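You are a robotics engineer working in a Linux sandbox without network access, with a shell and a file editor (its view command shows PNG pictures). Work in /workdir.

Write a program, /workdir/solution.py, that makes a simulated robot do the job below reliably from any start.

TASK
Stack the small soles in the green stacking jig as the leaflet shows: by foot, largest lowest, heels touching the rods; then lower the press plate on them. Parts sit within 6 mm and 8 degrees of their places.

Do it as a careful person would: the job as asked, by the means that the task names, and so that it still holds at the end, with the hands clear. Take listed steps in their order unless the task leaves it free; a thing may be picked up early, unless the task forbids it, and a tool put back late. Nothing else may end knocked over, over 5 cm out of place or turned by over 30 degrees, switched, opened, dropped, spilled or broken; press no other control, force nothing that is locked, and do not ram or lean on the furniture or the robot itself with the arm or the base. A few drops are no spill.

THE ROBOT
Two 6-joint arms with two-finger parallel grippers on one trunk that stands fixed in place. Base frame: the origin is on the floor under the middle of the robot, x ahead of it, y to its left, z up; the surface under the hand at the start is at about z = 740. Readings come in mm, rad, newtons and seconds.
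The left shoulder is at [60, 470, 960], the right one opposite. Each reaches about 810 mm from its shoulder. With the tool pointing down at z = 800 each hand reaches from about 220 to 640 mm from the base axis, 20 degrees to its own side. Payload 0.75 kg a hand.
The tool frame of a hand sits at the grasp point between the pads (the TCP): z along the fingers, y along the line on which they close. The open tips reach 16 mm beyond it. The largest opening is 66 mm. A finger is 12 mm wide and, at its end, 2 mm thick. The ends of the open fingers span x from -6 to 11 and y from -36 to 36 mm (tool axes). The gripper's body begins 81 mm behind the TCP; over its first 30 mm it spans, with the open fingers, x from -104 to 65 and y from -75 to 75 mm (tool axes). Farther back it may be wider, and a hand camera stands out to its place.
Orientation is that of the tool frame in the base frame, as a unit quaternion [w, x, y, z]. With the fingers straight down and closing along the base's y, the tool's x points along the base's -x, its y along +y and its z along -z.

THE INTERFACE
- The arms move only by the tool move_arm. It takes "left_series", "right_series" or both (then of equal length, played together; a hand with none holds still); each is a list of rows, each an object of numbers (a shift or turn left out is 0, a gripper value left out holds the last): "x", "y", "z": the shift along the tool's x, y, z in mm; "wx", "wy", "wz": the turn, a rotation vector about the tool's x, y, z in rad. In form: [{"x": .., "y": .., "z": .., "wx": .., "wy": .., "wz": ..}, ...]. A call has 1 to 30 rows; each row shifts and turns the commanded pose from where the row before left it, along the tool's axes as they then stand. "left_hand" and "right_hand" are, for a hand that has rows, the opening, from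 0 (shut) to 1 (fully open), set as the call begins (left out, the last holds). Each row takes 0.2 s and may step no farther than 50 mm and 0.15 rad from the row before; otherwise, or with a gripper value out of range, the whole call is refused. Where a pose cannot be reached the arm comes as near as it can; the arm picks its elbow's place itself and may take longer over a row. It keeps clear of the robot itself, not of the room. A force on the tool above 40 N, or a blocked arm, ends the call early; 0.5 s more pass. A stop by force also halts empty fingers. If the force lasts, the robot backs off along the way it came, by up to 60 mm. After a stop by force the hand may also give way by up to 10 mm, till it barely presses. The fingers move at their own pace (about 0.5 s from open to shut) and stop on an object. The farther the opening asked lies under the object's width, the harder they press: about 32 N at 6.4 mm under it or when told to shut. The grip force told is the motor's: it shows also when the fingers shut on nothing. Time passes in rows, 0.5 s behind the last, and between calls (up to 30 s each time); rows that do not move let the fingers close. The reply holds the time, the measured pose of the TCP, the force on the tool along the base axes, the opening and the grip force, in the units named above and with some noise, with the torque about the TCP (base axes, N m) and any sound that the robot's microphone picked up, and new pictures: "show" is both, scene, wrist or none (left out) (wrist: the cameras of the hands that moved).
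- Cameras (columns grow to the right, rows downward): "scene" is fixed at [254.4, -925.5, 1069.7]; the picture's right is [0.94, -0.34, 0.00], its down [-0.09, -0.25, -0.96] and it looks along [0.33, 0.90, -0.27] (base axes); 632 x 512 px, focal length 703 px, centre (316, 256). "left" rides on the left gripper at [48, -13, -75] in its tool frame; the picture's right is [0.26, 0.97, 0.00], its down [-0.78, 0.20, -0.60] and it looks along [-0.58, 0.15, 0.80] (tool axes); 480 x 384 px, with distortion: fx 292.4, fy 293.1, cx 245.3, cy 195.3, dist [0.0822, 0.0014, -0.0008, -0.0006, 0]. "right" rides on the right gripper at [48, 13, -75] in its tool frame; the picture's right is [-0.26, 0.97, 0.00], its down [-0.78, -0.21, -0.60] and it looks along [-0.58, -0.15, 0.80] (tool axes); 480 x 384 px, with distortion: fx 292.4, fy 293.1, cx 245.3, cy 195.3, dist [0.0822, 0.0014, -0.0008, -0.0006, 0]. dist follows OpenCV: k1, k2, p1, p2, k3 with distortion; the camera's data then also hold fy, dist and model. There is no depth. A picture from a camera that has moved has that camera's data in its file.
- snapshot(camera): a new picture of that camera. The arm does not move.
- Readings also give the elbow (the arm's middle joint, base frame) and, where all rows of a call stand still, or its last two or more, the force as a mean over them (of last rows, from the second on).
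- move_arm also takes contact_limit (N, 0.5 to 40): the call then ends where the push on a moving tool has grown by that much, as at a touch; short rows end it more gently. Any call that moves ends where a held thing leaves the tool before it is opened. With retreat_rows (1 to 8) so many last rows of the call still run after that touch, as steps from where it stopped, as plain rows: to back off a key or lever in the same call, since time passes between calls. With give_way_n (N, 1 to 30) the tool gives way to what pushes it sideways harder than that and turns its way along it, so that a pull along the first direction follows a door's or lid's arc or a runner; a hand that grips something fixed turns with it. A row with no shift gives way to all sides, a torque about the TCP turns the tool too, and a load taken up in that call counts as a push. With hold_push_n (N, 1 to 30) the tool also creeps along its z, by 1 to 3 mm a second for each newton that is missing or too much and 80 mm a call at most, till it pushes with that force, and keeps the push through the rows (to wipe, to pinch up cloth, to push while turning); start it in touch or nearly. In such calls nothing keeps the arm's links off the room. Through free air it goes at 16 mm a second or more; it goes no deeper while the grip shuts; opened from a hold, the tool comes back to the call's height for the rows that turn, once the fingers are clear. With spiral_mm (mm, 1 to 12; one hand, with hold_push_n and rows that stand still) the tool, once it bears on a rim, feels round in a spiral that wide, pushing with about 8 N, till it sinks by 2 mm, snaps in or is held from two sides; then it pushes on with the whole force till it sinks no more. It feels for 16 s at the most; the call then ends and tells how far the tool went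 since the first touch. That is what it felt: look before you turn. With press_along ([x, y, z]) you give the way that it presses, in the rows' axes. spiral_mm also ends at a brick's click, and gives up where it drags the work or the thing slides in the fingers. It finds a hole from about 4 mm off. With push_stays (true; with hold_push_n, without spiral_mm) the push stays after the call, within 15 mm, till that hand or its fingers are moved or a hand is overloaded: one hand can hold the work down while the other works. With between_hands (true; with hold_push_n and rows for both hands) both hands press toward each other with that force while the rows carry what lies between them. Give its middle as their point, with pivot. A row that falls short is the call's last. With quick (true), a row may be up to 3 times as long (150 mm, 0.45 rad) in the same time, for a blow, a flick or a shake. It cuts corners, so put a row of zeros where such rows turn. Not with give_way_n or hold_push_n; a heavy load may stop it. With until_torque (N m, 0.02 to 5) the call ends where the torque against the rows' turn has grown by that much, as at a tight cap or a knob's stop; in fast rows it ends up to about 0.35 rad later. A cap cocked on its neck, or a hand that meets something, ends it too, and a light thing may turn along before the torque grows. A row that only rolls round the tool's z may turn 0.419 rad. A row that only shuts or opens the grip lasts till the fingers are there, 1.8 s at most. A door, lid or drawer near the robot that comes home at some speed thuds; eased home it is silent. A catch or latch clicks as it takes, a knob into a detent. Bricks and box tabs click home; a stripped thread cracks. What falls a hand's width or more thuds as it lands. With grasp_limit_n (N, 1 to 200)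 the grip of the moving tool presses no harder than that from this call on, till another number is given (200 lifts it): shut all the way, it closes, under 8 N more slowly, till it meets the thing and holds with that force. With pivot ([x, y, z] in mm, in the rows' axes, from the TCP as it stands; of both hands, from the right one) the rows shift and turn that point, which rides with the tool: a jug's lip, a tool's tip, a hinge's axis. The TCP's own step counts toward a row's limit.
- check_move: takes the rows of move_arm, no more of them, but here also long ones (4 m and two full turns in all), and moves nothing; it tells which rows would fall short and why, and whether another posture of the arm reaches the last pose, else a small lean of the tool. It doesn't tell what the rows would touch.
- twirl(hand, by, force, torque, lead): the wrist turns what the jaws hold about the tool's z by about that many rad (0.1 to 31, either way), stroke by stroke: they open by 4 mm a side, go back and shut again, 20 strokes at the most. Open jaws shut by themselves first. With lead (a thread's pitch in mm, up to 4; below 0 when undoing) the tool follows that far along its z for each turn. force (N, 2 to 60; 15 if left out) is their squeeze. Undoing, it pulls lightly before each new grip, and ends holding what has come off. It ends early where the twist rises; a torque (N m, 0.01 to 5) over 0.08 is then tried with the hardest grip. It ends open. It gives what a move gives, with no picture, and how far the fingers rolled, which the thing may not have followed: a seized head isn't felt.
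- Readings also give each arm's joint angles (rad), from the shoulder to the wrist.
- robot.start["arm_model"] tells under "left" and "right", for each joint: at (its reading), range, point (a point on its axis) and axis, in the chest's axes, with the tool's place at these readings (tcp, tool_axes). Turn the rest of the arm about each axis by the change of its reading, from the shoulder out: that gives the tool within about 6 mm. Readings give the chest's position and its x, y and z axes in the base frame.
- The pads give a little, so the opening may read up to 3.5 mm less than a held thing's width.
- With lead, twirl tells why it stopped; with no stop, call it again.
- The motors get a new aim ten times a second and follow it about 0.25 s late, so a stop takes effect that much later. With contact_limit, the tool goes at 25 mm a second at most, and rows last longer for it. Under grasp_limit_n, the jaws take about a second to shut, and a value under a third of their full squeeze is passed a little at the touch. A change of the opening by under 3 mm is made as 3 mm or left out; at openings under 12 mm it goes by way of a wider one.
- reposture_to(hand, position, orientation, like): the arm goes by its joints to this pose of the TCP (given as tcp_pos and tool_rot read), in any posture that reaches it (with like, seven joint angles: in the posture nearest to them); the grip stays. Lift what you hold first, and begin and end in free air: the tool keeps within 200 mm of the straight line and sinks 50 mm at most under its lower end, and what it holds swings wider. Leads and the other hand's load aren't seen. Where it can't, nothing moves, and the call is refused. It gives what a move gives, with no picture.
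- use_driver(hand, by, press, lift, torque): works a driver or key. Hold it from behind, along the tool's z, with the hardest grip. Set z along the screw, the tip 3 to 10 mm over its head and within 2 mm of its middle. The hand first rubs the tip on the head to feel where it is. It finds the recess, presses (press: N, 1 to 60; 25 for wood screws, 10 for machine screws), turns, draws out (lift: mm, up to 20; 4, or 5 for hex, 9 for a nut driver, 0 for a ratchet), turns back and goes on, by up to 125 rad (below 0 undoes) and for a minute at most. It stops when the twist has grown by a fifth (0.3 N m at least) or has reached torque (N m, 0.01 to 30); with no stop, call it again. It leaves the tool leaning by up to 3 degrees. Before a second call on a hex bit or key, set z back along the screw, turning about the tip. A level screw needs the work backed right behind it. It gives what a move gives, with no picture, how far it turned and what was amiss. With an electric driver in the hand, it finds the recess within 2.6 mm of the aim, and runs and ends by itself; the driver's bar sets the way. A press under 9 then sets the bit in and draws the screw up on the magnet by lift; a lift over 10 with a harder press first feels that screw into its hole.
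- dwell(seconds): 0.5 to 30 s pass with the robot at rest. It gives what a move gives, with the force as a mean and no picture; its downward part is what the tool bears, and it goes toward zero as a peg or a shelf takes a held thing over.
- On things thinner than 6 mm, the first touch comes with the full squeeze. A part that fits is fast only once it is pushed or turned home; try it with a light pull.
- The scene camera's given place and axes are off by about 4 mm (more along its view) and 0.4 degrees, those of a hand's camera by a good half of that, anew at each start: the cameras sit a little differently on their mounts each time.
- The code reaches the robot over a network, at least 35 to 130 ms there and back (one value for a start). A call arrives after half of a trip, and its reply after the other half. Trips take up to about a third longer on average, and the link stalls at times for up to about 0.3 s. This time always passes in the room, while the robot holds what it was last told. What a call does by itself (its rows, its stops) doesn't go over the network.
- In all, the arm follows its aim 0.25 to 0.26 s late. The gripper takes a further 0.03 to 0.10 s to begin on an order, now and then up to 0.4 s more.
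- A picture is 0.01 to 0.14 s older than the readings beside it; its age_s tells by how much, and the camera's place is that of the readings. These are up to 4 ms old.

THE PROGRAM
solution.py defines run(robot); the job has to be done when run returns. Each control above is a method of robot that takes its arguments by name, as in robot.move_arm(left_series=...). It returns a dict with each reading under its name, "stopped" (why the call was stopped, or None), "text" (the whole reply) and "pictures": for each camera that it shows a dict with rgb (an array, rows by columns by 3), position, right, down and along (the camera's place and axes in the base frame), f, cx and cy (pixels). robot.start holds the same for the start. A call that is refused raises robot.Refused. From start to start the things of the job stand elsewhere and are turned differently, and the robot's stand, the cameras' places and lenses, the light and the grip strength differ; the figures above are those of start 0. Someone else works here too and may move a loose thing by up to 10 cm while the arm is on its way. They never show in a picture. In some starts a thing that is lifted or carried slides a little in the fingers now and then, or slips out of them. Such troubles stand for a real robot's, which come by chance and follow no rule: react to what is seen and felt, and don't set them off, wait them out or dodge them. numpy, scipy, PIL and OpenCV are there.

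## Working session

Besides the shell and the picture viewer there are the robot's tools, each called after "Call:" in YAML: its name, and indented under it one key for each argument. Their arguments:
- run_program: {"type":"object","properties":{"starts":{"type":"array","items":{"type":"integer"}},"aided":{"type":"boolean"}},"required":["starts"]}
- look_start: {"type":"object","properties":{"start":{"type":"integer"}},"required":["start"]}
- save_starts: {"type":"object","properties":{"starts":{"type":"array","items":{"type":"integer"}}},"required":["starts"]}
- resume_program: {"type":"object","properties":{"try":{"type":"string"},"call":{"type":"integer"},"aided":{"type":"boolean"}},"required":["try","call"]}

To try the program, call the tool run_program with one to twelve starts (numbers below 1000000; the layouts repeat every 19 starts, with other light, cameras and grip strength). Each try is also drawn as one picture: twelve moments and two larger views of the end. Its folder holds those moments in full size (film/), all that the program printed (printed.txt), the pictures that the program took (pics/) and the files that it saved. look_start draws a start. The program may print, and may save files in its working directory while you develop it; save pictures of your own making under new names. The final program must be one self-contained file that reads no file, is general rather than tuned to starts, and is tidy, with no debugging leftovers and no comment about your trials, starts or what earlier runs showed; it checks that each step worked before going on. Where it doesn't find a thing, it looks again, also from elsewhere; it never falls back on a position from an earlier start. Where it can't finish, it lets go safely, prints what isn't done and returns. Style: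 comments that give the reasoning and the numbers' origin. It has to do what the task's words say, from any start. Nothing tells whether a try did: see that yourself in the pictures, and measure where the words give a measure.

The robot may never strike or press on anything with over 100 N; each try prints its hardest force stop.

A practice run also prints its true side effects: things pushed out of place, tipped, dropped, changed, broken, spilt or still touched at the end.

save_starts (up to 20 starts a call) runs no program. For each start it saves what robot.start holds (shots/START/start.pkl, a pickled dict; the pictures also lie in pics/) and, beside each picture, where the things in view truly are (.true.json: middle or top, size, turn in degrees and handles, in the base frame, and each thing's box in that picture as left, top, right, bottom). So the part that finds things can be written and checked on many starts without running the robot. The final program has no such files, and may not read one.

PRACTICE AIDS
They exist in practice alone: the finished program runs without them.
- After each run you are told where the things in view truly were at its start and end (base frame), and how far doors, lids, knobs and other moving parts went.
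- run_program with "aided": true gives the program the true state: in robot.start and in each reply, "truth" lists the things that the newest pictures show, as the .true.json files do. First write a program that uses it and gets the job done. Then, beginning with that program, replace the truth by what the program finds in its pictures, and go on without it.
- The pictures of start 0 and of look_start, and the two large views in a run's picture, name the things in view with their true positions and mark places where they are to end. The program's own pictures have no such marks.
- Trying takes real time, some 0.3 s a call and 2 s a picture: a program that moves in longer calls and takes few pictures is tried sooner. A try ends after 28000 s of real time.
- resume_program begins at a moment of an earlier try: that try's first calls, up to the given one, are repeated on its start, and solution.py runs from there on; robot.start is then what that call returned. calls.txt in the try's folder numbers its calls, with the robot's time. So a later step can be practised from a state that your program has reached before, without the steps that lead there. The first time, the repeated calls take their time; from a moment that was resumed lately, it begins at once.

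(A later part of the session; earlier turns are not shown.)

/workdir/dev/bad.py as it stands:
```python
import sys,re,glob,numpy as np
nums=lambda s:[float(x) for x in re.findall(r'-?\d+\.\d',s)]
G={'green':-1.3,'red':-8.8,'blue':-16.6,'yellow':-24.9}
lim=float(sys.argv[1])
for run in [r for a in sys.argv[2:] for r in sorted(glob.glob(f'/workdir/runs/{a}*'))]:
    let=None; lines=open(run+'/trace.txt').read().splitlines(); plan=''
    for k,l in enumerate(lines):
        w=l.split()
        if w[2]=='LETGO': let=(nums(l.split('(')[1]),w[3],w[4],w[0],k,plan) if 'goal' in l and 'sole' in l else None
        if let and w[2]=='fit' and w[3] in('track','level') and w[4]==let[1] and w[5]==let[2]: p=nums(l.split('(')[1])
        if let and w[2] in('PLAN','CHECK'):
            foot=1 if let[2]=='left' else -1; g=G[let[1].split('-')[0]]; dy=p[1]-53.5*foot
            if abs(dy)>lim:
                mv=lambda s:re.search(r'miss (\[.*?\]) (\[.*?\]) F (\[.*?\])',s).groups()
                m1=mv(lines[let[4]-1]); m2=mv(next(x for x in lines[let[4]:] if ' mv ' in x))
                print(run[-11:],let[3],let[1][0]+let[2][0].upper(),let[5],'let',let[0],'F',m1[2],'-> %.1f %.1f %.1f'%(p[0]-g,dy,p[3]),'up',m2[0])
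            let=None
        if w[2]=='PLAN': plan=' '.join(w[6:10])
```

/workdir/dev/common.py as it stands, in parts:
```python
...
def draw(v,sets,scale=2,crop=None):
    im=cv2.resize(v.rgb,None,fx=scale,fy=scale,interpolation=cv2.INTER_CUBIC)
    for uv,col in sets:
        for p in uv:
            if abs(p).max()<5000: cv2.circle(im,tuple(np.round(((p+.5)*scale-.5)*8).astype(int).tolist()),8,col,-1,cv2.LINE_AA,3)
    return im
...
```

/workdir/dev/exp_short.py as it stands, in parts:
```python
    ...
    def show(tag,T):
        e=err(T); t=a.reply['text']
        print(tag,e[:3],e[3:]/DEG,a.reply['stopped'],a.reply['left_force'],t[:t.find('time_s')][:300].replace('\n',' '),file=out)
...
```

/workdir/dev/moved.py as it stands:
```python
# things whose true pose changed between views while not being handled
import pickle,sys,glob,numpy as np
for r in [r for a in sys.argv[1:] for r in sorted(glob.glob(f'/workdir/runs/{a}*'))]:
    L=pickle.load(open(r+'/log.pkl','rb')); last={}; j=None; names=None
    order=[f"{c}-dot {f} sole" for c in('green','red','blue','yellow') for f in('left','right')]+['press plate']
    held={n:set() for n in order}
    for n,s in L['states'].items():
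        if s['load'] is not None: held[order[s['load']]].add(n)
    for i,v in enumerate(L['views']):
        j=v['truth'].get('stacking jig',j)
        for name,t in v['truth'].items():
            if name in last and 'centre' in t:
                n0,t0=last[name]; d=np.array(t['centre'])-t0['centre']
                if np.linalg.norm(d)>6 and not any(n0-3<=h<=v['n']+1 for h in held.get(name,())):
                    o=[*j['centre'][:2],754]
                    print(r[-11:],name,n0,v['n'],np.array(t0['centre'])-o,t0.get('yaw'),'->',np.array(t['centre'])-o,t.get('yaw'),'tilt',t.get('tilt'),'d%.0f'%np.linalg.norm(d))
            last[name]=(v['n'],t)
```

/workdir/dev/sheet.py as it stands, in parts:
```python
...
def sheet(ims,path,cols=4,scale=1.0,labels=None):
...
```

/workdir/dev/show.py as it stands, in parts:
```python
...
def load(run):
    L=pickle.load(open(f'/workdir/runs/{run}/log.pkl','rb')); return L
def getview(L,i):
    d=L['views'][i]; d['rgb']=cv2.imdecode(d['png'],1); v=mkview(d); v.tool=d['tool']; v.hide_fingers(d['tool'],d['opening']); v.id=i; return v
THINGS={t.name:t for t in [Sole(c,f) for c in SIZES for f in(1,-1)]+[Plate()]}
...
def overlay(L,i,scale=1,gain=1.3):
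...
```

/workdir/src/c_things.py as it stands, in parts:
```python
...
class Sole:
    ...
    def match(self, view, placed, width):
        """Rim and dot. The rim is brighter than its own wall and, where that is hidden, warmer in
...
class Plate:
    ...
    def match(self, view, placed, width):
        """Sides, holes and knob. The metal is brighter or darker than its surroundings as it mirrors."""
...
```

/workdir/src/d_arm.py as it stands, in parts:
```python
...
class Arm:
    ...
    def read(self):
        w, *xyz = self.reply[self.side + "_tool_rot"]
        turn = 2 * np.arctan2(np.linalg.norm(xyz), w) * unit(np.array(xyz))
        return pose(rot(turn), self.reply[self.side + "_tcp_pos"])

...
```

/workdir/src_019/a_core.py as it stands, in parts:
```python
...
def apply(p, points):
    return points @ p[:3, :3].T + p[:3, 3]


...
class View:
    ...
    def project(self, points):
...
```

```bash
cd /workdir && cp -r src src_020; python3 dev/sum.py 020; python3 dev/rolls.py 020; python3 dev/bad.py 2.3 020; python3 dev/moved.py 020
```

```text
020_start39 gL:r> gL:l =(-1,-0,-0°) gR:l> gR:r [134 the green-dot right sole cannot be put there as it is held] =(-1,0,-0°) gR:r =(-1,-0,0°) rL:r> [182 the red-dot left sole is no longer where it was] rL:r> rL:l =(-1,-1,-0°) rR:l> rR:r =(-1,0,0°) bL:l =(-1,-1,-0°) bR:l> bR:r =(-0,-0,0°) yL:l =(-2,0,0°) yR:r =(-1,-0,0°) pP:r =(1,1,-0°)
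020_start43 gL:r> gL:l =(-1,-0,0°) gR:l> gR:rr6 gR:rr3 =(-1,0,0°) rL:r> rL:l =(-1,-0,-0°) rR:l> {250 slide 0 -0 1 1 0 -1 s0.74} rR:rr9 =(-1,2,2°) bL:lr-3 =(-1,-3,-3°) bR:l> bR:rr9 =(-1,2,2°) yL:l =(-2,-1,-1°) yR:rr6 =(-2,0,1°) pP:r =(1,1,-0°)
020_start45 gL:r> gL:l =(-1,1,0°) gR:l> gR:r =(-1,1,1°) rL:r> rL:l =(-1,-0,-0°) rR:l> [215 the red-dot right sole is no longer where it was] rR:l> {229 slide -21 -1 -2 1 -1 -12 s0.53} rR:r =(-0,2,1°) bL:l =(-1,-1,-1°) bR:l> bR:rr3 =(-1,1,1°) yL:l =(-2,-0,-0°) yR:r =(-2,0,1°) pP:r =(1,0,0°)
020_start46 gL:r> gL:l =(-1,-0,-0°) gR:l =(-1,-0,0°) rL:r> rL:l =(-1,0,-0°) rR:l =(-1,1,2°) bL:l =(-1,-1,-1°) bR:l =(-1,1,2°) yL:l =(-2,-0,-0°) yR:r> [287 the yellow-dot right sole is no longer where it was] yR:r> yR:l =(-2,-1,-0°) pP:r =(-0,0,-0°)
020_start50 gL:r> gL:l =(-1,0,0°) gR:l =(-1,-0,1°) rL:r> rL:l [147 the red-dot left sole is no longer where it was] rL:l> rL:l =(-1,1,1°) rR:l =(-1,-1,0°) bL:l =(-0,0,-0°) bR:l bR:l =(-1,0,1°) yL:l =(-1,-0,-1°) yR:r> yR:l =(-2,0,1°) pP:r =(1,1,0°)
020_start52 gL:r> gL:l [69 the green-dot left sole is no longer where it was] gL:l> {87 slide 8 -2 -1 -2 0 -0 s1.00} gL:lr-3 =(-1,-0,-0°) gR:l> gR:r =(-0,1,0°) rL:r> rL:lr-3 =(1,-1,-1°) rR:l> rR:r =(-0,2,1°) bL:l {312 slide 7 -0 -2 -2 -0 3 s1.00} [312 the blue-dot left sole cannot be put there as it is held] =(1,-1,-1°) =(0,2,1°) bL:lr-3 =(-1,-0,-0°) bR:l> bR:r =(-1,2,3°) yL:l =(-2,0,0°) yR:r =(-1,1,2°) pP:r [476 the right arm stopped: stopped in row 5 (right hand): the held thing left the tool; the co] pP:r =(0,1,0°)
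020_start54 gL:r> gL:lr-11 =(-1,-2,-2°) gR:l> gR:r =(-1,-0,-0°) rL:r> rL:lr-9 =(-1,-2,-2°) rR:l> rR:r =(-1,-0,-0°) bL:lr-9 bL:lr-9 bL:l {314 slide -0 0 -8 -1 1 0 s0.98}r-6 bL:l [336 the left arm did not get where it was sent] =(-0,-1,-0°) =(0,-3,-4°) bR:l> bR:r =(-1,0,-0°) yL:lr-12 =(-2,-2,-3°) yR:r =(-2,0,1°) pP:r =(1,-0,0°)
020_start56 gL:r> [54 the green-dot left sole is no longer where it was] gL:r> gL:l =(-1,0,0°) gR:l> gR:r =(-1,0,0°) rL:r> {179 slide 6 -0 -1 -0 0 3 s1.00} rL:l =(-1,-1,-1°) rR:l> rR:r [255 the red-dot right sole cannot be put there as it is held] =(-1,-0,0°) =(-0,-1,-1°) rR:r =(-1,1,1°) bL:l =(-1,0,0°) bR:l> bR:r [384 the blue-dot right sole cannot be put there as it is held] rR:r [406 the red-dot right sole is no longer where it was] =(-1,1,1°) =(-1,1,0°) bR:rr3 =(-0,1,1°) yL:l =(-1,-1,-1°) yR:r [485 the yellow-dot right sole cannot be put there as it is held] {493 slide 6 -0 -2 -0 0 4 s1.00} =(1,1,1°) =(-0,-1,-1°) yR:r =(-2,0,0°) pP:r =(-1,1,-0°)
-20 -10.5 2 letgo [ -2.7  -1.8   5.2  -0.1 -11.7   0.2] final [-1.1 -2.5 -2.4] sd [0.4 0.3 0.4] max [1.4 2.8 2.8]
-10.5 -4.5 4 letgo [-3.  -0.7  5.3  0.2 -8.1 -0.9] final [-0.4 -4.2 -4.3] sd [0.4 1.4 1.7] max [0.9 5.9 6.2]
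-4.5 -2 4 letgo [-1.5 -1.   2.1 -0.2 -3.   0.1] final [-0.5 -1.2 -1. ] sd [0.8 0.9 1.1] max [1.2 2.6 2.9]
-2 2 51 letgo [-2.   0.   2.1  0.   0.1 -0.6] final [-1.2  0.2  0.4] sd [0.5 0.9 1. ] max [2.2 3.3 4.7]
2 4.5 3 letgo [-1.7  0.2  3.7 -0.2  3.2 -0.1] final [-0.8  0.7  0.9] sd [0.4 0.7 0.5] max [1.2 1.3 1.2]
4.5 20 4 letgo [-2.1  1.4  5.1  0.1  7.7 -0.5] final [-0.6  1.3  1.2] sd [0.9 0.9 0.5] max [1.5 2.6 1.9]
foot 1 24 [-2.   0.1  1.8  0.  -0.  -0.5] [-1.2 -0.2 -0.2] [0.4 0.6 0.5]
foot -1 27 [-2.  -0.1  2.4  0.   0.2 -0.7] [-1.2  0.5  0.9] [0.6 1.  1. ]
020_start39 red-dot left sole 179 182 [  35. -391.    4.] -84.0 -> [ -10. -386.    4.] -83.0 tilt 0 d45
020_start45 red-dot right sole 212 215 [ 18. 380.   4.] -87.0 -> [ 35. 356.   4.] -85.0 tilt 0 d29
020_start46 yellow-dot right sole 283 287 [  47. -292.    4.] -80.0 -> [  38. -241.    4.] -81.0 tilt 0 d52
020_start50 red-dot left sole 145 147 [-191.  -31.   -5.] 0.0 -> [-144.  -52.   -5.] -1.0 tilt 0 d51
020_start52 green-dot left sole 65 69 [-192.  -14.   -5.] 180.0 -> [-151.   38.   -5.] -177.0 tilt 0 d66
020_start56 green-dot left sole 49 54 [  12. -202.    4.] -88.0 -> [ -53. -194.    4.] -89.0 tilt 0 d65Traceback (most recent call last):
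  File "/workdir/dev/bad.py", line 15, in <module>
    m1=mv(lines[let[4]-1]); m2=mv(next(x for x in lines[let[4]:] if ' mv ' in x))
  File "/workdir/dev/bad.py", line 14, in <lambda>
    mv=lambda s:re.search(r'miss (\[.*?\]) (\[.*?\]) F (\[.*?\])',s).groups()
                ^^^^^^^^^^^^^^^^^^^^^^^^^^^^^^^^^^^^^^^^^^^^^^^^^^^^^^^^^^^
AttributeError: 'NoneType' object has no attribute 'groups'
```

```bash
cd /workdir && show(){ awk -v a=$2 -v b=$3 '$1>=a && $1<=b' runs/$1/trace.txt | cut -c1-210; echo; }; show 020_start39 124 137; show 020_start56 246 257;  show 020_start56 377 412 | grep -v " mv "
```

```text
124   230    fit regard green-dot right sole v39 n49 s0.94 sc42 (-195.2 -12.7 30.7 y74.8 r-1.8 p0.1) d(-0.4 -0.0 1.1 y-0.7 r0.1 p-0.2) true(-195 -12 30.5 y75 t1)
127   246       mv r travel [ -5. -54.  48.] miss [1.2 0.3 3.3] [ 0.2 -0.4 -0.1] F [-6.0, -6.1, 0.6] o 34.7 st594
128   246    fit regard green-dot right sole v40 n42 s1.00 sc39 (30.8 -53.1 30.9 y0.9 r0.8 p3.3) d(4.9 0.4 -0.9 y0.9 r0.6 p3.6) true(30 -53 30.5 y1 t3)
129   248       mv r stack [-38. -54.  41.] miss [-1.7  1.1 -3.3] [-0.3  0.7  0.3] F [5.5, 6.3, -2.2] o 34.7 st565
130   249       mv r descend [-38. -54.  35.] miss [-1.3 -0.2 -0.4] [ 0.1 -0.1  0.1] F [5.7, 5.5, -1.6] o 34.7 st565
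131   250       mv r descend [-38. -54.  30.] miss [2.8 2.  3.4] [ 0.4 -0.5 -0.1] F [-4.2, -4.9, 0.9] o 34.7 st565
132   252       mv r descend [-38. -54.  25.] miss [ 0.2 -1.9 -1.6] [-0.4  0.1 -0. ] F [-1.5, -2.0, 0.2] o 34.7 st565
133   253       mv r descend [-38. -54.  21.] miss [-0.  -1.7 -0.3] [-0.3  0.1 -0. ] F [-1.6, -0.2, 0.2] o 34.7 st565
134   253    fit regard green-dot right sole v41 n40 s0.98 sc36 (-1.9 -55.6 1.3 y0.1 r0.2 p0.8) d(0.8 0.1 -0.1 y0.2 r0.5 p0.5) true(-3 -55 1.5 y0 t1)
134   253 TROUBLE the green-dot right sole cannot be put there as it is held
136   256       mv r recover [-38. -56.  45.] miss [0.8 0.6 0.7] [ 0.1  0.1 -0.3] F [-0.4, 0.2, -2.7] o 34.7 st565
137   257       mv r recover [-38. -55.  71.] miss [ 0.5 -0.  -0.8] [-0.1 -0.1  0. ] F [0.4, 0.6, -2.2] o 34.7 st568

246   434    fit track red-dot right sole v69 n79 s1.00 sc70 (-192.6 -30.0 -15.6 y75.2 r-0.1 p0.4) d(-0.2 -0.1 0.4 y-0.0 r-0.0 p0.2) true(-192 -29 -14.5 y75 t0)
247   435       mv r pick [-199.  -56.   30.] miss [ 0.2 -1.1 -0.9] [-0.2  0.1 -0.1] F [-2.1, -2.8, 0.6] o 63.6 st478
248   436       mv r pick [-199.  -56.    6.] miss [-0.6 -0.   0.7] [-0.3  0.1  0.3] F [0.9, -0.2, 1.6] o 63.6 st478
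250   440       mv r pick [-199.  -56.   51.] miss [-1.5  0.6 -1.5] [ 0.1  0.1 -0. ] F [0.7, 1.6, -2.5] o 33.0 st480
251   440    fit regard red-dot right sole v70 n52 s0.95 sc44 (-194.2 -28.5 28.5 y73.4 r0.8 p-0.0) d(0.9 -0.8 1.0 y-1.8 r0.8 p-0.3) true(-194 -27 29.5 y74 t0)
254   456       mv r travel [-12. -54.  68.] miss [1.6 0.5 3.6] [ 0.6 -0.5 -0.3] F [-4.0, -4.8, 0.4] o 32.7 st595
255   456    fit regard red-dot right sole v71 n47 s1.00 sc44 (21.3 -51.2 49.5 y1.9 r1.0 p1.6) d(3.7 0.7 -1.8 y1.9 r-0.7 p3.2) true(22 -51 50.5 y2 t2)
255   456 TROUBLE the red-dot right sole cannot be put there as it is held
257   459       mv r recover [-10. -53.  96.] miss [-0.9 -1.2 -4. ] [-0.7  0.6  0. ] F [1.6, 1.3, -3.5] o 32.7 st595

380   669    fit regard blue-dot right sole v102 n58 s1.00 sc46 (-191.6 -27.7 27.9 y73.2 r-0.7 p-0.6) d(0.1 -0.8 0.0 y-1.8 r0.2 p-0.4) true(-192 -26 27.5 y74 t0)
384   684    fit regard blue-dot right sole v103 n52 s1.00 sc46 (13.8 -51.3 66.6 y2.0 r1.8 p3.2) d(4.1 0.6 -2.6 y1.9 r-0.3 p5.6) true(15 -51 66.5 y2 t4)
384   684 TROUBLE the blue-dot right sole cannot be put there as it is held
388   689    fit regard blue-dot right sole v104 n53 s1.00 sc49 (14.5 -51.3 113.7 y2.2 r3.9 p1.4) d(-0.1 0.1 -0.4 y0.1 r-0.0 p0.3) true(15 -51 114.5 y2 t4)
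391   703    fit regard blue-dot right sole v105 n53 s1.00 sc46 (-173.5 -29.7 18.9 y90.0 r-0.0 p-0.6) d(0.1 -0.3 0.4 y-0.2 r0.1 p-0.3) true(-174 -29 18.5 y91 t0)
393   706 LETGO blue-dot right sole relay (2.4 -1.6 0.3 y0.1 r-0.3 p-0.2)
398   715    fit track red-dot right sole v106 n81 s0.60 sc47 (-9.1 -53.0 17.6 y1.1 r-0.8 p1.1) d(0.9 -0.2 0.6 y0.4 r-0.8 p1.1) true(-9 -53 18.5 y1 t0)
398   715    fit level red-dot right sole v106 n114 s0.86 sc61 (-11.5 -53.3 27.3 y-0.0 r0.0 p0.0) d(-2.6 -0.3 9.6 y-1.2 r0.8 p-1.1) true(-9 -53 18.5 y1 t0)
398   715    fit fit_in jig v106 n21 s0.95 sc19 (0.5 -0.1 -0.0 y0.2 r-0.0 p-0.0) d(0.4 0.0 -0.0 y0.2 r-0.0 p-0.0) 
400   718    fit fit_in jig v107 n72 s0.97 sc68 (0.1 0.1 -0.2 y0.0 r0.0 p-0.0) d(-0.0 0.2 -0.2 y0.0 r0.0 p-0.0) 
400   718 PLAN red-dot right sole right F x-26 lean0/0 roll0 goal
404   729    fit track red-dot right sole v108 n55 s0.80 sc39 (-3.9 -55.0 27.3 y0.7 r0.1 p-0.1) d(7.6 -1.7 0.0 y0.7 r0.1 p-0.1) true(-9 -53 18.5 y1 t0)
406   730    fit track red-dot right sole v109 n40 s0.51 sc27 (-2.0 -55.5 27.2 y0.7 r0.1 p-0.2) d(1.9 -0.5 -0.1 y0.1 r0.0 p-0.1) true(-9 -53 18.5 y1 t0)
406   730 TROUBLE the red-dot right sole is no longer where it was
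410   735    fit track red-dot right sole v110 n129 s0.92 sc88 (-9.9 -53.5 18.4 y0.6 r-1.4 p-1.1) d(-6.0 1.5 -8.9 y-0.1 r-1.5 p-1.0) true(-9 -53 18.5 y1 t0)
410   735    fit level red-dot right sole v110 n130 s0.93 sc95 (-10.0 -52.9 17.2 y0.8 r0.0 p-0.0) d(-0.1 0.6 -1.2 y0.3 r1.4 p1.1) true(-9 -53 18.5 y1 t0)
410   735    fit fit_in jig v110 n109 s0.99 sc104 (0.0 -0.2 0.1 y0.0 r-0.0 p0.0) d(-0.0 -0.3 0.1 y-0.0 r-0.0 p0.0) 
410   735 CHECK red-dot right sole ok (-1.3 0.8 -1.8 y0.8 r0.0 p-0.0) jig (0.0 -0.2 0.0 y0.0 r0.0 p-0.0)
412   738    fit track blue-dot left sole v111 n131 s0.94 sc106 (-17.4 55.0 36.1 y0.2 r0.0 p0.2) d(0.1 1.4 0.4 y-0.1 r0.0 p0.2) true(-17 54 37.5 y0 t0)
412   738    fit level blue-dot left sole v111 n131 s0.94 sc105 (-17.4 55.0 36.2 y0.2 r-0.0 p0.0) d(0.0 -0.0 0.1 y-0.1 r-0.0 p-0.2) true(-17 54 37.5 y0 t0)
412   738    fit fit_in jig v111 n55 s1.00 sc51 (-0.0 0.2 0.0 y0.0 r0.0 p0.0) d(-0.1 0.4 0.0 y0.0 r0.0 p0.0) 
412   738 CHECK blue-dot left sole ok (-0.8 1.2 -1.8 y0.1 r-0.0 p0.0) jig (-0.0 0.2 0.0 y0.0 r0.0 p-0.0)
```

```bash
cd /workdir && cat > /tmp/a.py <<'E'
exec(open('/workdir/dev/show.py').read().split("if __name__")[0])
L=load('020_start56'); t=THINGS['red-dot right sole']; ims=[]
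for i in(106,110):
  for e in L['log']:
    if e['k']=='fit' and e['view']==i and e['name']==t.name and (i==106 or e['who']=='level'):
        v=getview(L,i); p,px,n,w=t.match(v,e['pose'],2.5); v.rgb=np.clip(v.rgb*1.3,0,255).astype(np.uint8)
        ims.append(draw(v,[(v.project(apply(e['pose'],t.edge)),(255,0,0)),(px[w>0],(0,0,255))],2))
L=load('020_start45'); i=[e['view'] for e in L['log'] if e['k']=='fit' and e['who']=='regard' and e['share']<.6][0]; ims.append(overlay(L,i,2))
sheet(ims,'/workdir/v/a.png',cols=2,scale=.85)
E
python3 /tmp/a.py; awk '$1>=219 && $1<=236' runs/020_start45/trace.txt | grep -v " mv " | cut -c1-200
```

```text
219   379    fit search red-dot left sole v64 n95 s0.68 sc62 (34.4 354.6 -5.9 y4.5 r0.0 p-0.0) d(0.0 0.0 0.0 y-0.0 r-0.0 p-0.0) true(-9 53 18.5 y0 t0)
219   379    fit search red-dot right sole v64 n138 s0.99 sc113 (34.3 355.1 -6.2 y4.6 r0.0 p0.0) d(0.0 0.0 0.0 y-0.0 r-0.0 p0.0) true(35 356 -5.5 y5 t0)
219   379    fit track red-dot right sole v64 n138 s0.99 sc114 (34.3 355.2 -6.2 y4.6 r0.1 p0.2) d(0.0 0.0 0.0 y-0.1 r0.1 p0.2) true(35 356 -5.5 y5 t0)
219   379    fit level red-dot right sole v64 n138 s0.99 sc113 (34.3 355.1 -6.2 y4.6 r0.0 p0.0) d(-0.0 -0.0 -0.0 y0.1 r-0.1 p-0.2) true(35 356 -5.5 y5 t0)
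219   379 PLAN red-dot right sole left F x-26 lean-10/0 roll0 relay(-192.0 -30.0 -14.0 y75.0 r0.0 p-0.0)
222   386    fit track red-dot right sole v65 n65 s1.00 sc58 (33.3 355.5 -5.9 y4.6 r-0.1 p-0.1) d(-1.0 0.5 0.3 y-0.0 r-0.1 p-0.1) true(35 356 -5.5 y5 t0)
224   387    fit track red-dot right sole v66 n78 s1.00 sc69 (32.9 355.3 -5.8 y4.6 r-0.2 p-0.3) d(-0.4 -0.2 0.1 y-0.0 r-0.1 p-0.2) true(35 356 -5.5 y5 t0)
229   393    fit regard red-dot right sole v67 n47 s0.53 sc31 (12.9 353.9 35.3 y6.3 r-0.8 p-12.1) d(-21.2 -0.9 -2.5 y1.3 r-0.7 p-12.0) true(36 356 38.5 y5 t0)
231   400    fit regard red-dot right sole v68 n57 s0.98 sc45 (-175.4 31.3 15.3 y89.0 r-0.8 p-0.4) d(-0.3 -0.6 0.4 y-0.6 r-0.7 p-0.0) true(-176 33 15.5 y89 t0)
233   402 LETGO red-dot right sole relay (-1.3 -1.3 -0.3 y-0.1 r-0.2 p0.7)
```

View /workdir/v/a.png

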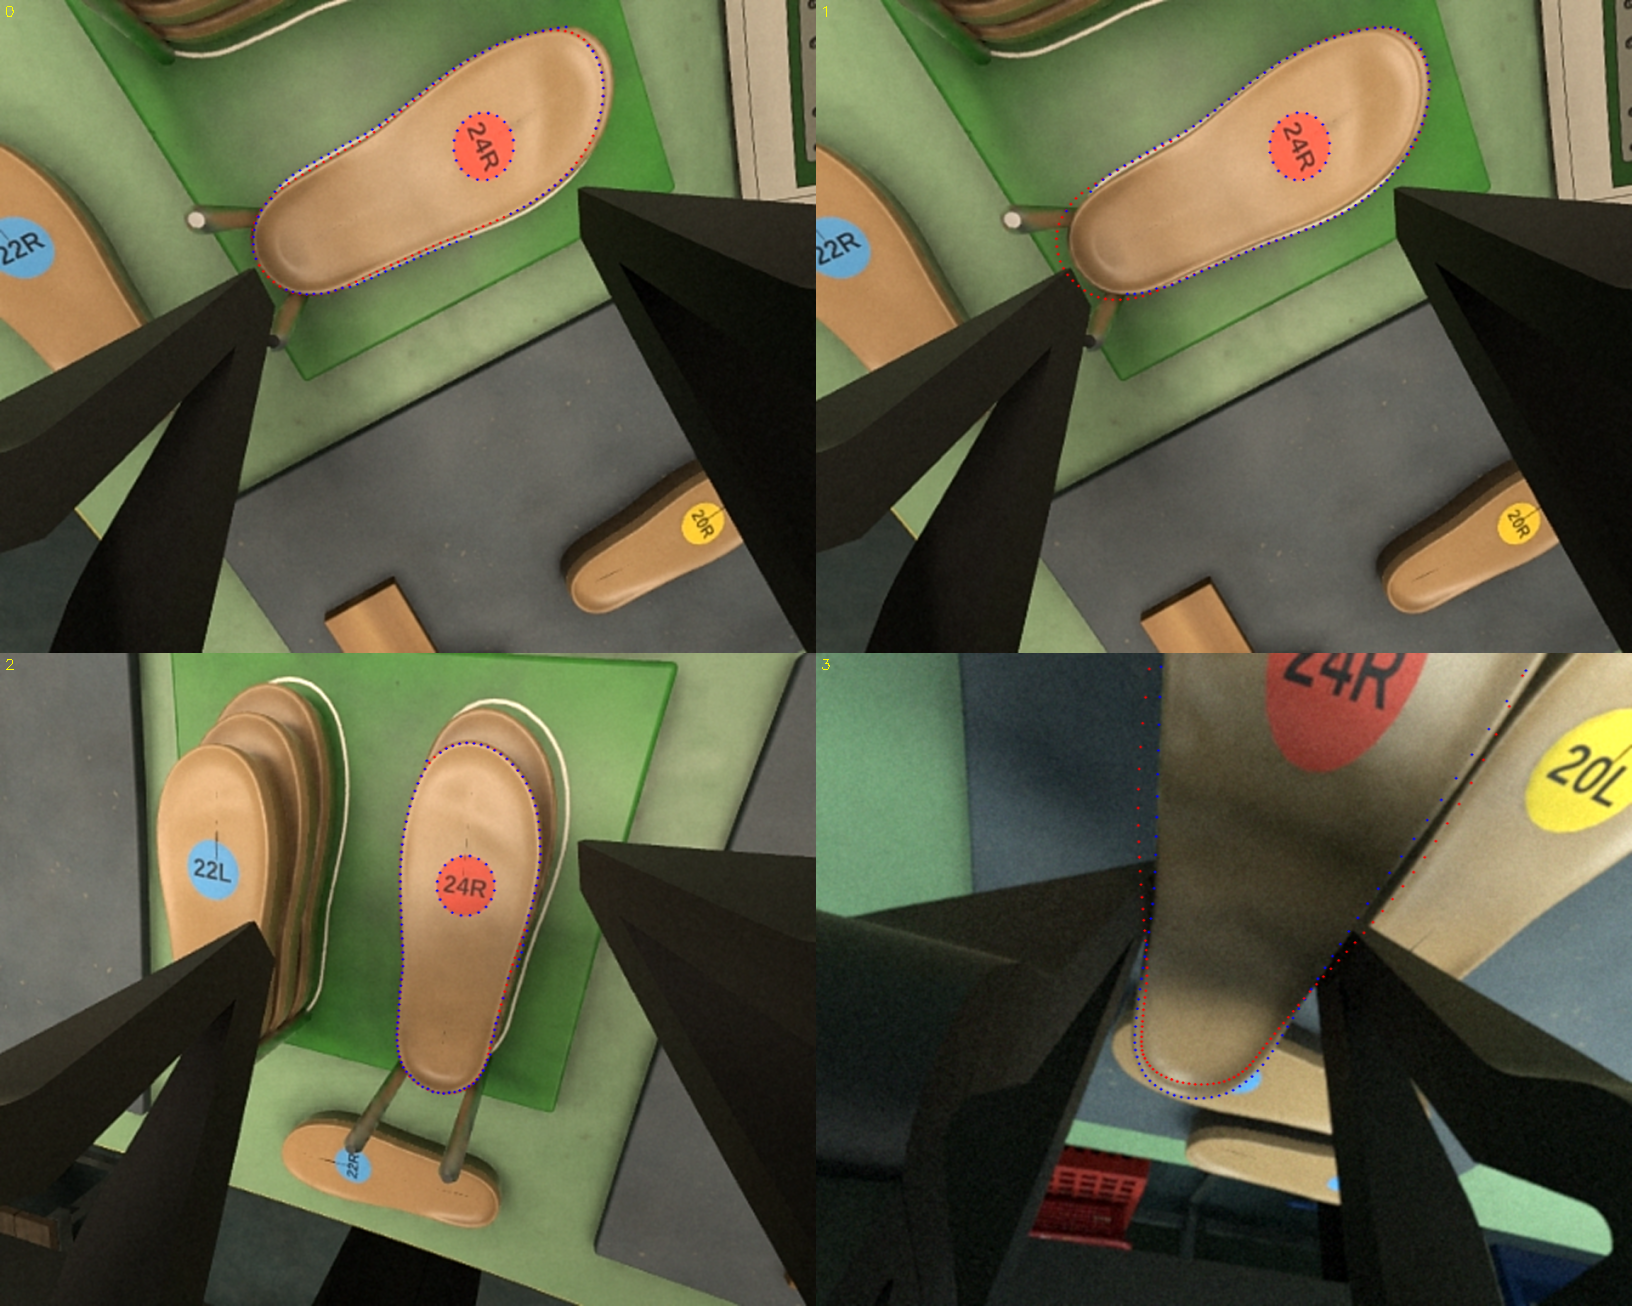

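```bash
cd /workdir && awk '$1>=262 && $1<=345' runs/020_start54/trace.txt | grep -v "fit_in\|fit search" | cut -c1-190 | sed 's/blue-dot left sole/bL/' | awk '$1<=290 || $1>=304'
```

```text
262   494       mv l pick [-92. 276.  61.] miss [-0.5 -0.5 -1. ] [0.2 0.  0. ] F [0.0, -0.2, -2.8] o 29.3 st463
263   494    fit regard bL v73 n52 s1.00 sc44 (-88.1 302.1 39.3 y81.0 r-0.2 p-0.7) d(1.3 -0.2 0.7 y-1.6 r-0.3 p-0.6) true(-89 302 38.5 y80 t1)
264   499       mv l travel [-18.  55.  91.] miss [-2.1 -0.8  2.2] [ 0.   0.1 -0.3] F [-6.5, 5.2, -0.6] o 29.3 st594
265   499    fit regard bL v74 n49 s0.94 sc42 (7.1 49.3 73.1 y-0.6 r-12.7 p-3.4) d(-0.1 -0.2 -0.7 y-0.5 r-0.3 p-0.1) true(7 52 72.5 y-1 t12)
266   501       mv l stack [-45.  55.  86.] miss [ 0.   1.4 -1.9] [ 0.1  0.3 -0.1] F [7.3, -8.2, -1.6] o 29.3 st592
267   502       mv l descend [-45.  55.  80.] miss [1.6 0.6 1.7] [-0.3 -0.1  0.4] F [0.1, -1.2, 1.4] o 29.3 st591
268   504       mv l descend [-45.  55.  75.] miss [ 0.   0.1 -0.6] [ 0.1 -0.1  0.2] F [1.2, -0.3, 0.4] o 29.3 st591
269   505       mv l descend [-45.  55.  70.] miss [-0.8  0.  -0.1] [ 0.1  0.1 -0.2] F [-1.5, 1.6, 1.3] o 29.3 st590
270   506       mv l descend [-45.  55.  65.] miss [-1.2 -0.4 -0.9] [ 0.1  0.2 -0.2] F [-1.8, 2.5, 0.6] o 29.3 st590
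271   506    fit regard bL v75 n50 s0.96 sc44 (-20.3 51.3 42.3 y-0.1 r-9.0 p0.4) d(0.1 0.1 0.1 y0.1 r-0.0 p-0.1) true(-20 53 42.5 y0 t8)
271   506 LETGO bL goal (-3.4 -1.8 4.3 y-0.1 r-8.9 p0.0)
273   510       mv l let_go [-38.  54. 122.] miss [ 1.5  0.6 -0.8] [ 0.1  0.2 -0.2] F [6.6, -7.1, -1.9] o 50.2 st595
275   515       mv l travel [-11.  81. 175.] miss [ 0.6  1.7 -0.1] [-0.2 -0.1  0.2] F [5.2, -3.9, -0.5] o 66.1 st529
276   515    fit track bL v76 n139 s0.99 sc111 (-17.5 48.6 36.9 y-5.1 r-0.4 p-0.2) d(-1.1 -4.7 -1.1 y-5.1 r-0.4 p-0.2) true(-17 49 37.5 y-5 t0)
276   515    fit level bL v76 n138 s0.99 sc109 (-17.5 48.8 37.1 y-5.2 r-0.0 p-0.0) d(-0.0 0.2 0.2 y-0.1 r0.4 p0.2) true(-17 49 37.5 y-5 t0)
276   515 PLAN bL left F x-23 lean7/0 roll-9 goal
277   520       mv l travel [-43.  54. 122.] miss [-1.8 -1.4  3.7] [-0.5 -0.5 -0.3] F [-6.0, 5.0, -0.1] o 66.1 st595
279   522    fit track bL v77 n79 s0.98 sc53 (-17.1 49.2 36.8 y-5.1 r-0.1 p-0.3) d(0.3 0.5 -0.3 y0.1 r-0.1 p-0.3) true(-17 49 37.5 y-5 t0)
280   524       mv l pick [-42.  54.  86.] miss [-1.9  0.9 -3.7] [ 0.5  0.5 -0.1] F [-6.2, 6.4, -0.3] o 60.0 st590
281   525       mv l settle [-42.  54.  86.] miss [-0.1 -0.5  0.9] [-0.2 -0.2  0.2] F [7.0, -6.8, -1.0] o 60.0 st590
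282   525    fit track bL v78 n79 s0.96 sc57 (-17.3 49.3 36.9 y-5.2 r-0.2 p-0.4) d(-0.2 0.1 0.1 y-0.1 r-0.1 p-0.2) true(-17 49 37.5 y-5 t0)
283   526       mv l pick [-43.  54.  86.] miss [0.7 0.3 1.6] [-0.   0.1  0.3] F [0.2, -0.8, -2.7] o 60.0 st589
284   528       mv l pick [-43.  54.  62.] miss [ 1.5  0.2 -1.6] [ 0.1 -0.1 -0.1] F [-2.9, 3.5, 0.6] o 60.0 st587
286   531       mv l pick [-43.  54. 107.] miss [ 1.2 -0.1  0.1] [-0.1 -0.1 -0.1] F [0.8, -0.4, -2.2] o 29.6 st592
287   531    fit regard bL v79 n53 s0.96 sc46 (-17.2 46.9 83.7 y-6.0 r-9.5 p-0.8) d(-0.5 0.1 -2.5 y-0.7 r-0.0 p-0.4) true(-17 49 83.5 y-6 t7)
288   534       mv l travel [-16.  56.  94.] miss [-0.9 -3.1  2.5] [-0.1 -0.3 -0.3] F [-6.2, 5.8, -0.3] o 29.6 st596
289   534    fit regard bL v80 n53 s0.95 sc43 (8.2 47.0 74.0 y-0.2 r-12.1 p-3.1) d(0.0 -0.1 -0.1 y-0.0 r-0.1 p-0.0) true(8 50 74.5 y-1 t10)
290   536       mv l stack [-44.  56.  88.] miss [ 0.1  1.4 -2.3] [0.2 0.3 0.4] F [6.5, -6.5, -1.3] o 29.6 st591
304   559       mv l pick [-42.  54.  86.] miss [-2.9  3.1 -7.7] [0.6 0.2 0.4] F [2.9, -3.4, 0.1] o 59.7 st591
305   560       mv l settle [-42.  54.  86.] miss [-0.4 -2.   7.2] [-0.3  0.  -0.3] F [-6.5, 6.2, 0.5] o 59.7 st591
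306   561       mv l settle [-42.  54.  86.] miss [-1.1  0.7 -5.6] [ 0.2  0.2 -0.1] F [3.5, -3.8, 0.2] o 59.7 st591
307   562       mv l settle [-42.  54.  86.] miss [ 1.7 -1.3  6.9] [-0.3 -0.4 -0.1] F [-0.1, -0.4, -1.4] o 59.7 st591
308   563       mv l settle [-42.  54.  86.] miss [ 0.5  0.5 -0.7] [-0.1 -0.1  0.1] F [0.3, -2.0, 1.3] o 59.7 st591
309   563    fit track bL v84 n80 s0.98 sc57 (-16.6 48.1 37.0 y-6.1 r-0.2 p-0.5) d(0.0 -0.3 0.1 y-0.1 r-0.1 p-0.1) true(-17 48 37.5 y-6 t0)
310   565       mv l pick [-42.  53.  86.] miss [ 0.4  0.7 -1.9] [0.2 0.  0.3] F [-3.8, 3.9, 0.3] o 59.7 st590
311   566       mv l pick [-42.  53.  62.] miss [ 0.4 -0.2  3.2] [-0.2 -0.1 -0.1] F [0.6, -0.6, 1.6] o 59.7 st588
313   570       mv l pick [-42.  53. 107.] miss [ 1.2 -1.3 -2.3] [-0.   0.2 -0.1] F [2.9, -3.2, -2.1] o 29.6 st593
314   570    fit regard bL v85 n55 s0.98 sc43 (-16.2 44.0 75.0 y-7.0 r-8.7 p0.2) d(-0.1 0.3 -8.5 y-0.7 r0.6 p0.4) true(-16 46 76.5 y-7 t5)
315   573       mv l travel [-17.  57.  99.] miss [-0.2  2.1  1.1] [ 0.2 -0.2  0.2] F [-6.2, 5.2, 0.3] o 29.6 st594
316   573    fit regard bL v86 n56 s1.00 sc46 (9.4 52.8 72.1 y0.3 r-11.2 p-2.4) d(-0.1 0.0 -0.1 y0.1 r0.1 p0.2) true(9 56 73.5 y0 t8)
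317   574       mv l stack [-44.  56.  92.] miss [-0.7 -2.5  1.2] [-0.5 -0.  -0.2] F [-3.3, 2.9, -0.6] o 29.6 st593
318   576       mv l descend [-44.  56.  86.] miss [-0.7  0.9  0.6] [0.4 0.3 0. ] F [0.7, -0.8, 1.3] o 29.6 st593
319   577       mv l descend [-44.  56.  81.] miss [ 0.5  0.4 -0.6] [ 0.2 -0.   0.1] F [1.4, -1.9, 1.0] o 29.6 st592
320   578       mv l descend [-44.  56.  76.] miss [-0.5  0.7 -2.8] [0.2 0.1 0.1] F [0.9, -2.6, 0.5] o 29.3 st591
321   579       mv l descend [-44.  56.  72.] miss [-0.9  1.  -1.1] [0.4 0.3 0.1] F [-3.5, 4.8, -0.2] o 29.3 st591
322   579    fit regard bL v87 n50 s0.91 sc31 (-19.3 54.1 44.8 y0.5 r-5.9 p-2.8) d(1.1 0.2 4.0 y0.2 r-0.2 p-3.4) true(-20 55 42.5 y0 t2)
322   579 LETGO bL goal (-2.2 0.9 6.7 y0.6 r-5.8 p-3.1)
324   583       mv l let_go [-37.  56. 131.] miss [-1.   1.  -2.6] [ 0.1  0.4 -0.2] F [2.5, -2.6, -2.3] o 59.3 st594
326   588       mv l travel [-11.  81. 175.] miss [1.2 0.6 2.7] [-0.2 -0.7  0.2] F [5.8, -4.0, -0.3] o 66.1 st529
327   588    fit track bL v88 n139 s0.99 sc109 (-16.6 49.4 36.9 y-4.2 r-0.5 p0.1) d(-0.2 -3.9 -1.1 y-4.2 r-0.5 p0.1) true(-16 50 37.5 y-4 t0)
327   588    fit level bL v88 n139 s0.99 sc108 (-16.6 49.6 37.1 y-4.2 r-0.0 p0.0) d(0.0 0.2 0.2 y0.0 r0.5 p-0.1) true(-16 50 37.5 y-4 t0)
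327   588 PLAN bL left U x-23 lean7/0 roll-9 goal
328   597       mv l travel [-42.  54. 122.] miss [ 1.3 -2.9  6.2] [-0.9 -0.6 -0.2] F [-3.5, 3.3, 0.1] o 66.1 st595
330   599    fit track bL v89 n107 s0.88 sc71 (-15.8 49.8 37.5 y-4.2 r0.1 p0.3) d(0.7 0.2 0.4 y-0.0 r0.1 p0.3) true(-16 50 37.5 y-4 t0)
331   601       mv l pick [-41.  54.  87.] miss [-2.1 -0.7 -1.9] [ 0.3  0.2 -0. ] F [1.1, -2.4, 1.5] o 60.0 st593
332   602       mv l settle [-41.  54.  87.] miss [-0.8  1.2 -3.1] [ 0.3  0.4 -0. ] F [3.6, -3.6, -2.0] o 60.0 st593
333   603       mv l settle [-41.  54.  87.] miss [-0.8  1.  -1.4] [0.1 0.3 0.1] F [2.0, -1.1, -1.9] o 60.0 st593
334   604       mv l settle [-41.  54.  87.] miss [ 1.6  0.1 -0.7] [-0.2 -0.4  0.3] F [-3.6, 4.2, -0.3] o 60.0 st593
335   605       mv l settle [-41.  54.  87.] miss [ 1.2 -0.1  4.3] [-0.  -0.2 -0. ] F [-2.4, 2.9, -0.4] o 60.0 st593
336   606 TROUBLE the left arm did not get where it was sent
336   606       mv l settle [-41.  54.  87.] miss [-1.7  2.3 -9.2] [ 0.2  0.5 -0. ] F [3.3, -3.8, 0.3] o 60.0 st593
337   608       mv l recover [-43.  56. 102.] miss [-1.4 -0.2  1.7] [-0.  0. -0.] F [-0.4, -0.6, -1.4] o 60.0 st595
338   609       mv l recover [-44.  56. 129.] miss [-1.3  1.3 -2.9] [ 0.2  0.4 -0.1] F [7.7, -8.5, -0.1] o 60.0 st594
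340   615       mv l travel [-48. -15. 150.] miss [-0.1  0.  -2.7] [ 0.1 -0.1 -0.2] F [2.7, -3.1, -0.9] o 66.1 st566
341   615    fit track red-dot right sole v90 n126 s0.93 sc100 (-9.3 -54.3 17.9 y-0.3 r0.3 p0.0) d(0.7 -0.2 -0.0 y-0.0 r0.3 p0.0) true(-9 -54 18.5 y0 t0)
341   615    fit level red-dot right sole v90 n128 s0.95 sc100 (-9.2 -54.4 17.8 y-0.3 r0.0 p0.0) d(0.0 -0.1 -0.1 y0.0 r-0.3 p-0.0) true(-9 -54 18.5 y0 t0)
341   615 CHECK red-dot right sole ok (-0.3 -0.8 -1.2 y-0.3 r0.0 p0.0) jig (-0.2 -0.1 0.0 y-0.0 r0.0 p-0.0)
342   618       mv l travel [-49.  63. 176.] miss [1.9 0.2 1.5] [-0.2 -0.   0.3] F [5.5, -5.8, 0.5] o 66.1 st556
343   618    fit track bL v91 n120 s0.86 sc78 (-16.3 49.7 36.9 y-4.4 r-0.5 p1.1) d(-0.5 -0.1 -0.7 y-0.1 r-0.6 p0.8) true(-16 50 37.5 y-4 t0)
343   618    fit level bL v91 n117 s0.84 sc75 (-16.3 49.9 36.2 y-4.4 r-0.0 p0.0) d(0.0 0.2 -0.6 y-0.1 r0.5 p-1.1) true(-16 50 37.5 y-4 t0)
343   618 CHECK bL ok (0.2 -3.3 -1.8 y-4.5 r-0.0 p0.0) jig (0.2 -0.4 0.0 y0.1 r0.0 p-0.0)
344   621       mv l travel [-169.  249.  140.] miss [ 0.9 -1.1  1.6] [-0.1 -0.1 -0.1] F [0.1, -0.2, 2.4] o 66.1 st382
345   621    fit track blue-dot right sole v92 n136 s0.97 sc120 (-158.5 256.0 -5.2 y-94.4 r0.5 p-0.2) d(-2.3 0.8 -1.7 y-0.1 r0.4 p-0.2) true(-160 256 -5.5 y-94 t0)
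345   621    fit level blue-dot right sole v92 n136 s0.97 sc120 (-158.6 256.0 -5.4 y-94.4 r0.0 p-0.0) d(-0.0 -0.1 -0.1 y-0.0 r-0.4 p0.2) true(-160 256 -5.5 y-94 t0)
345   621 PLAN blue-dot right sole left F x-23 lean0/0 roll0 relay(-192.0 -15.0 -14.0 y-105.0 r0.0 p-0.0)
```

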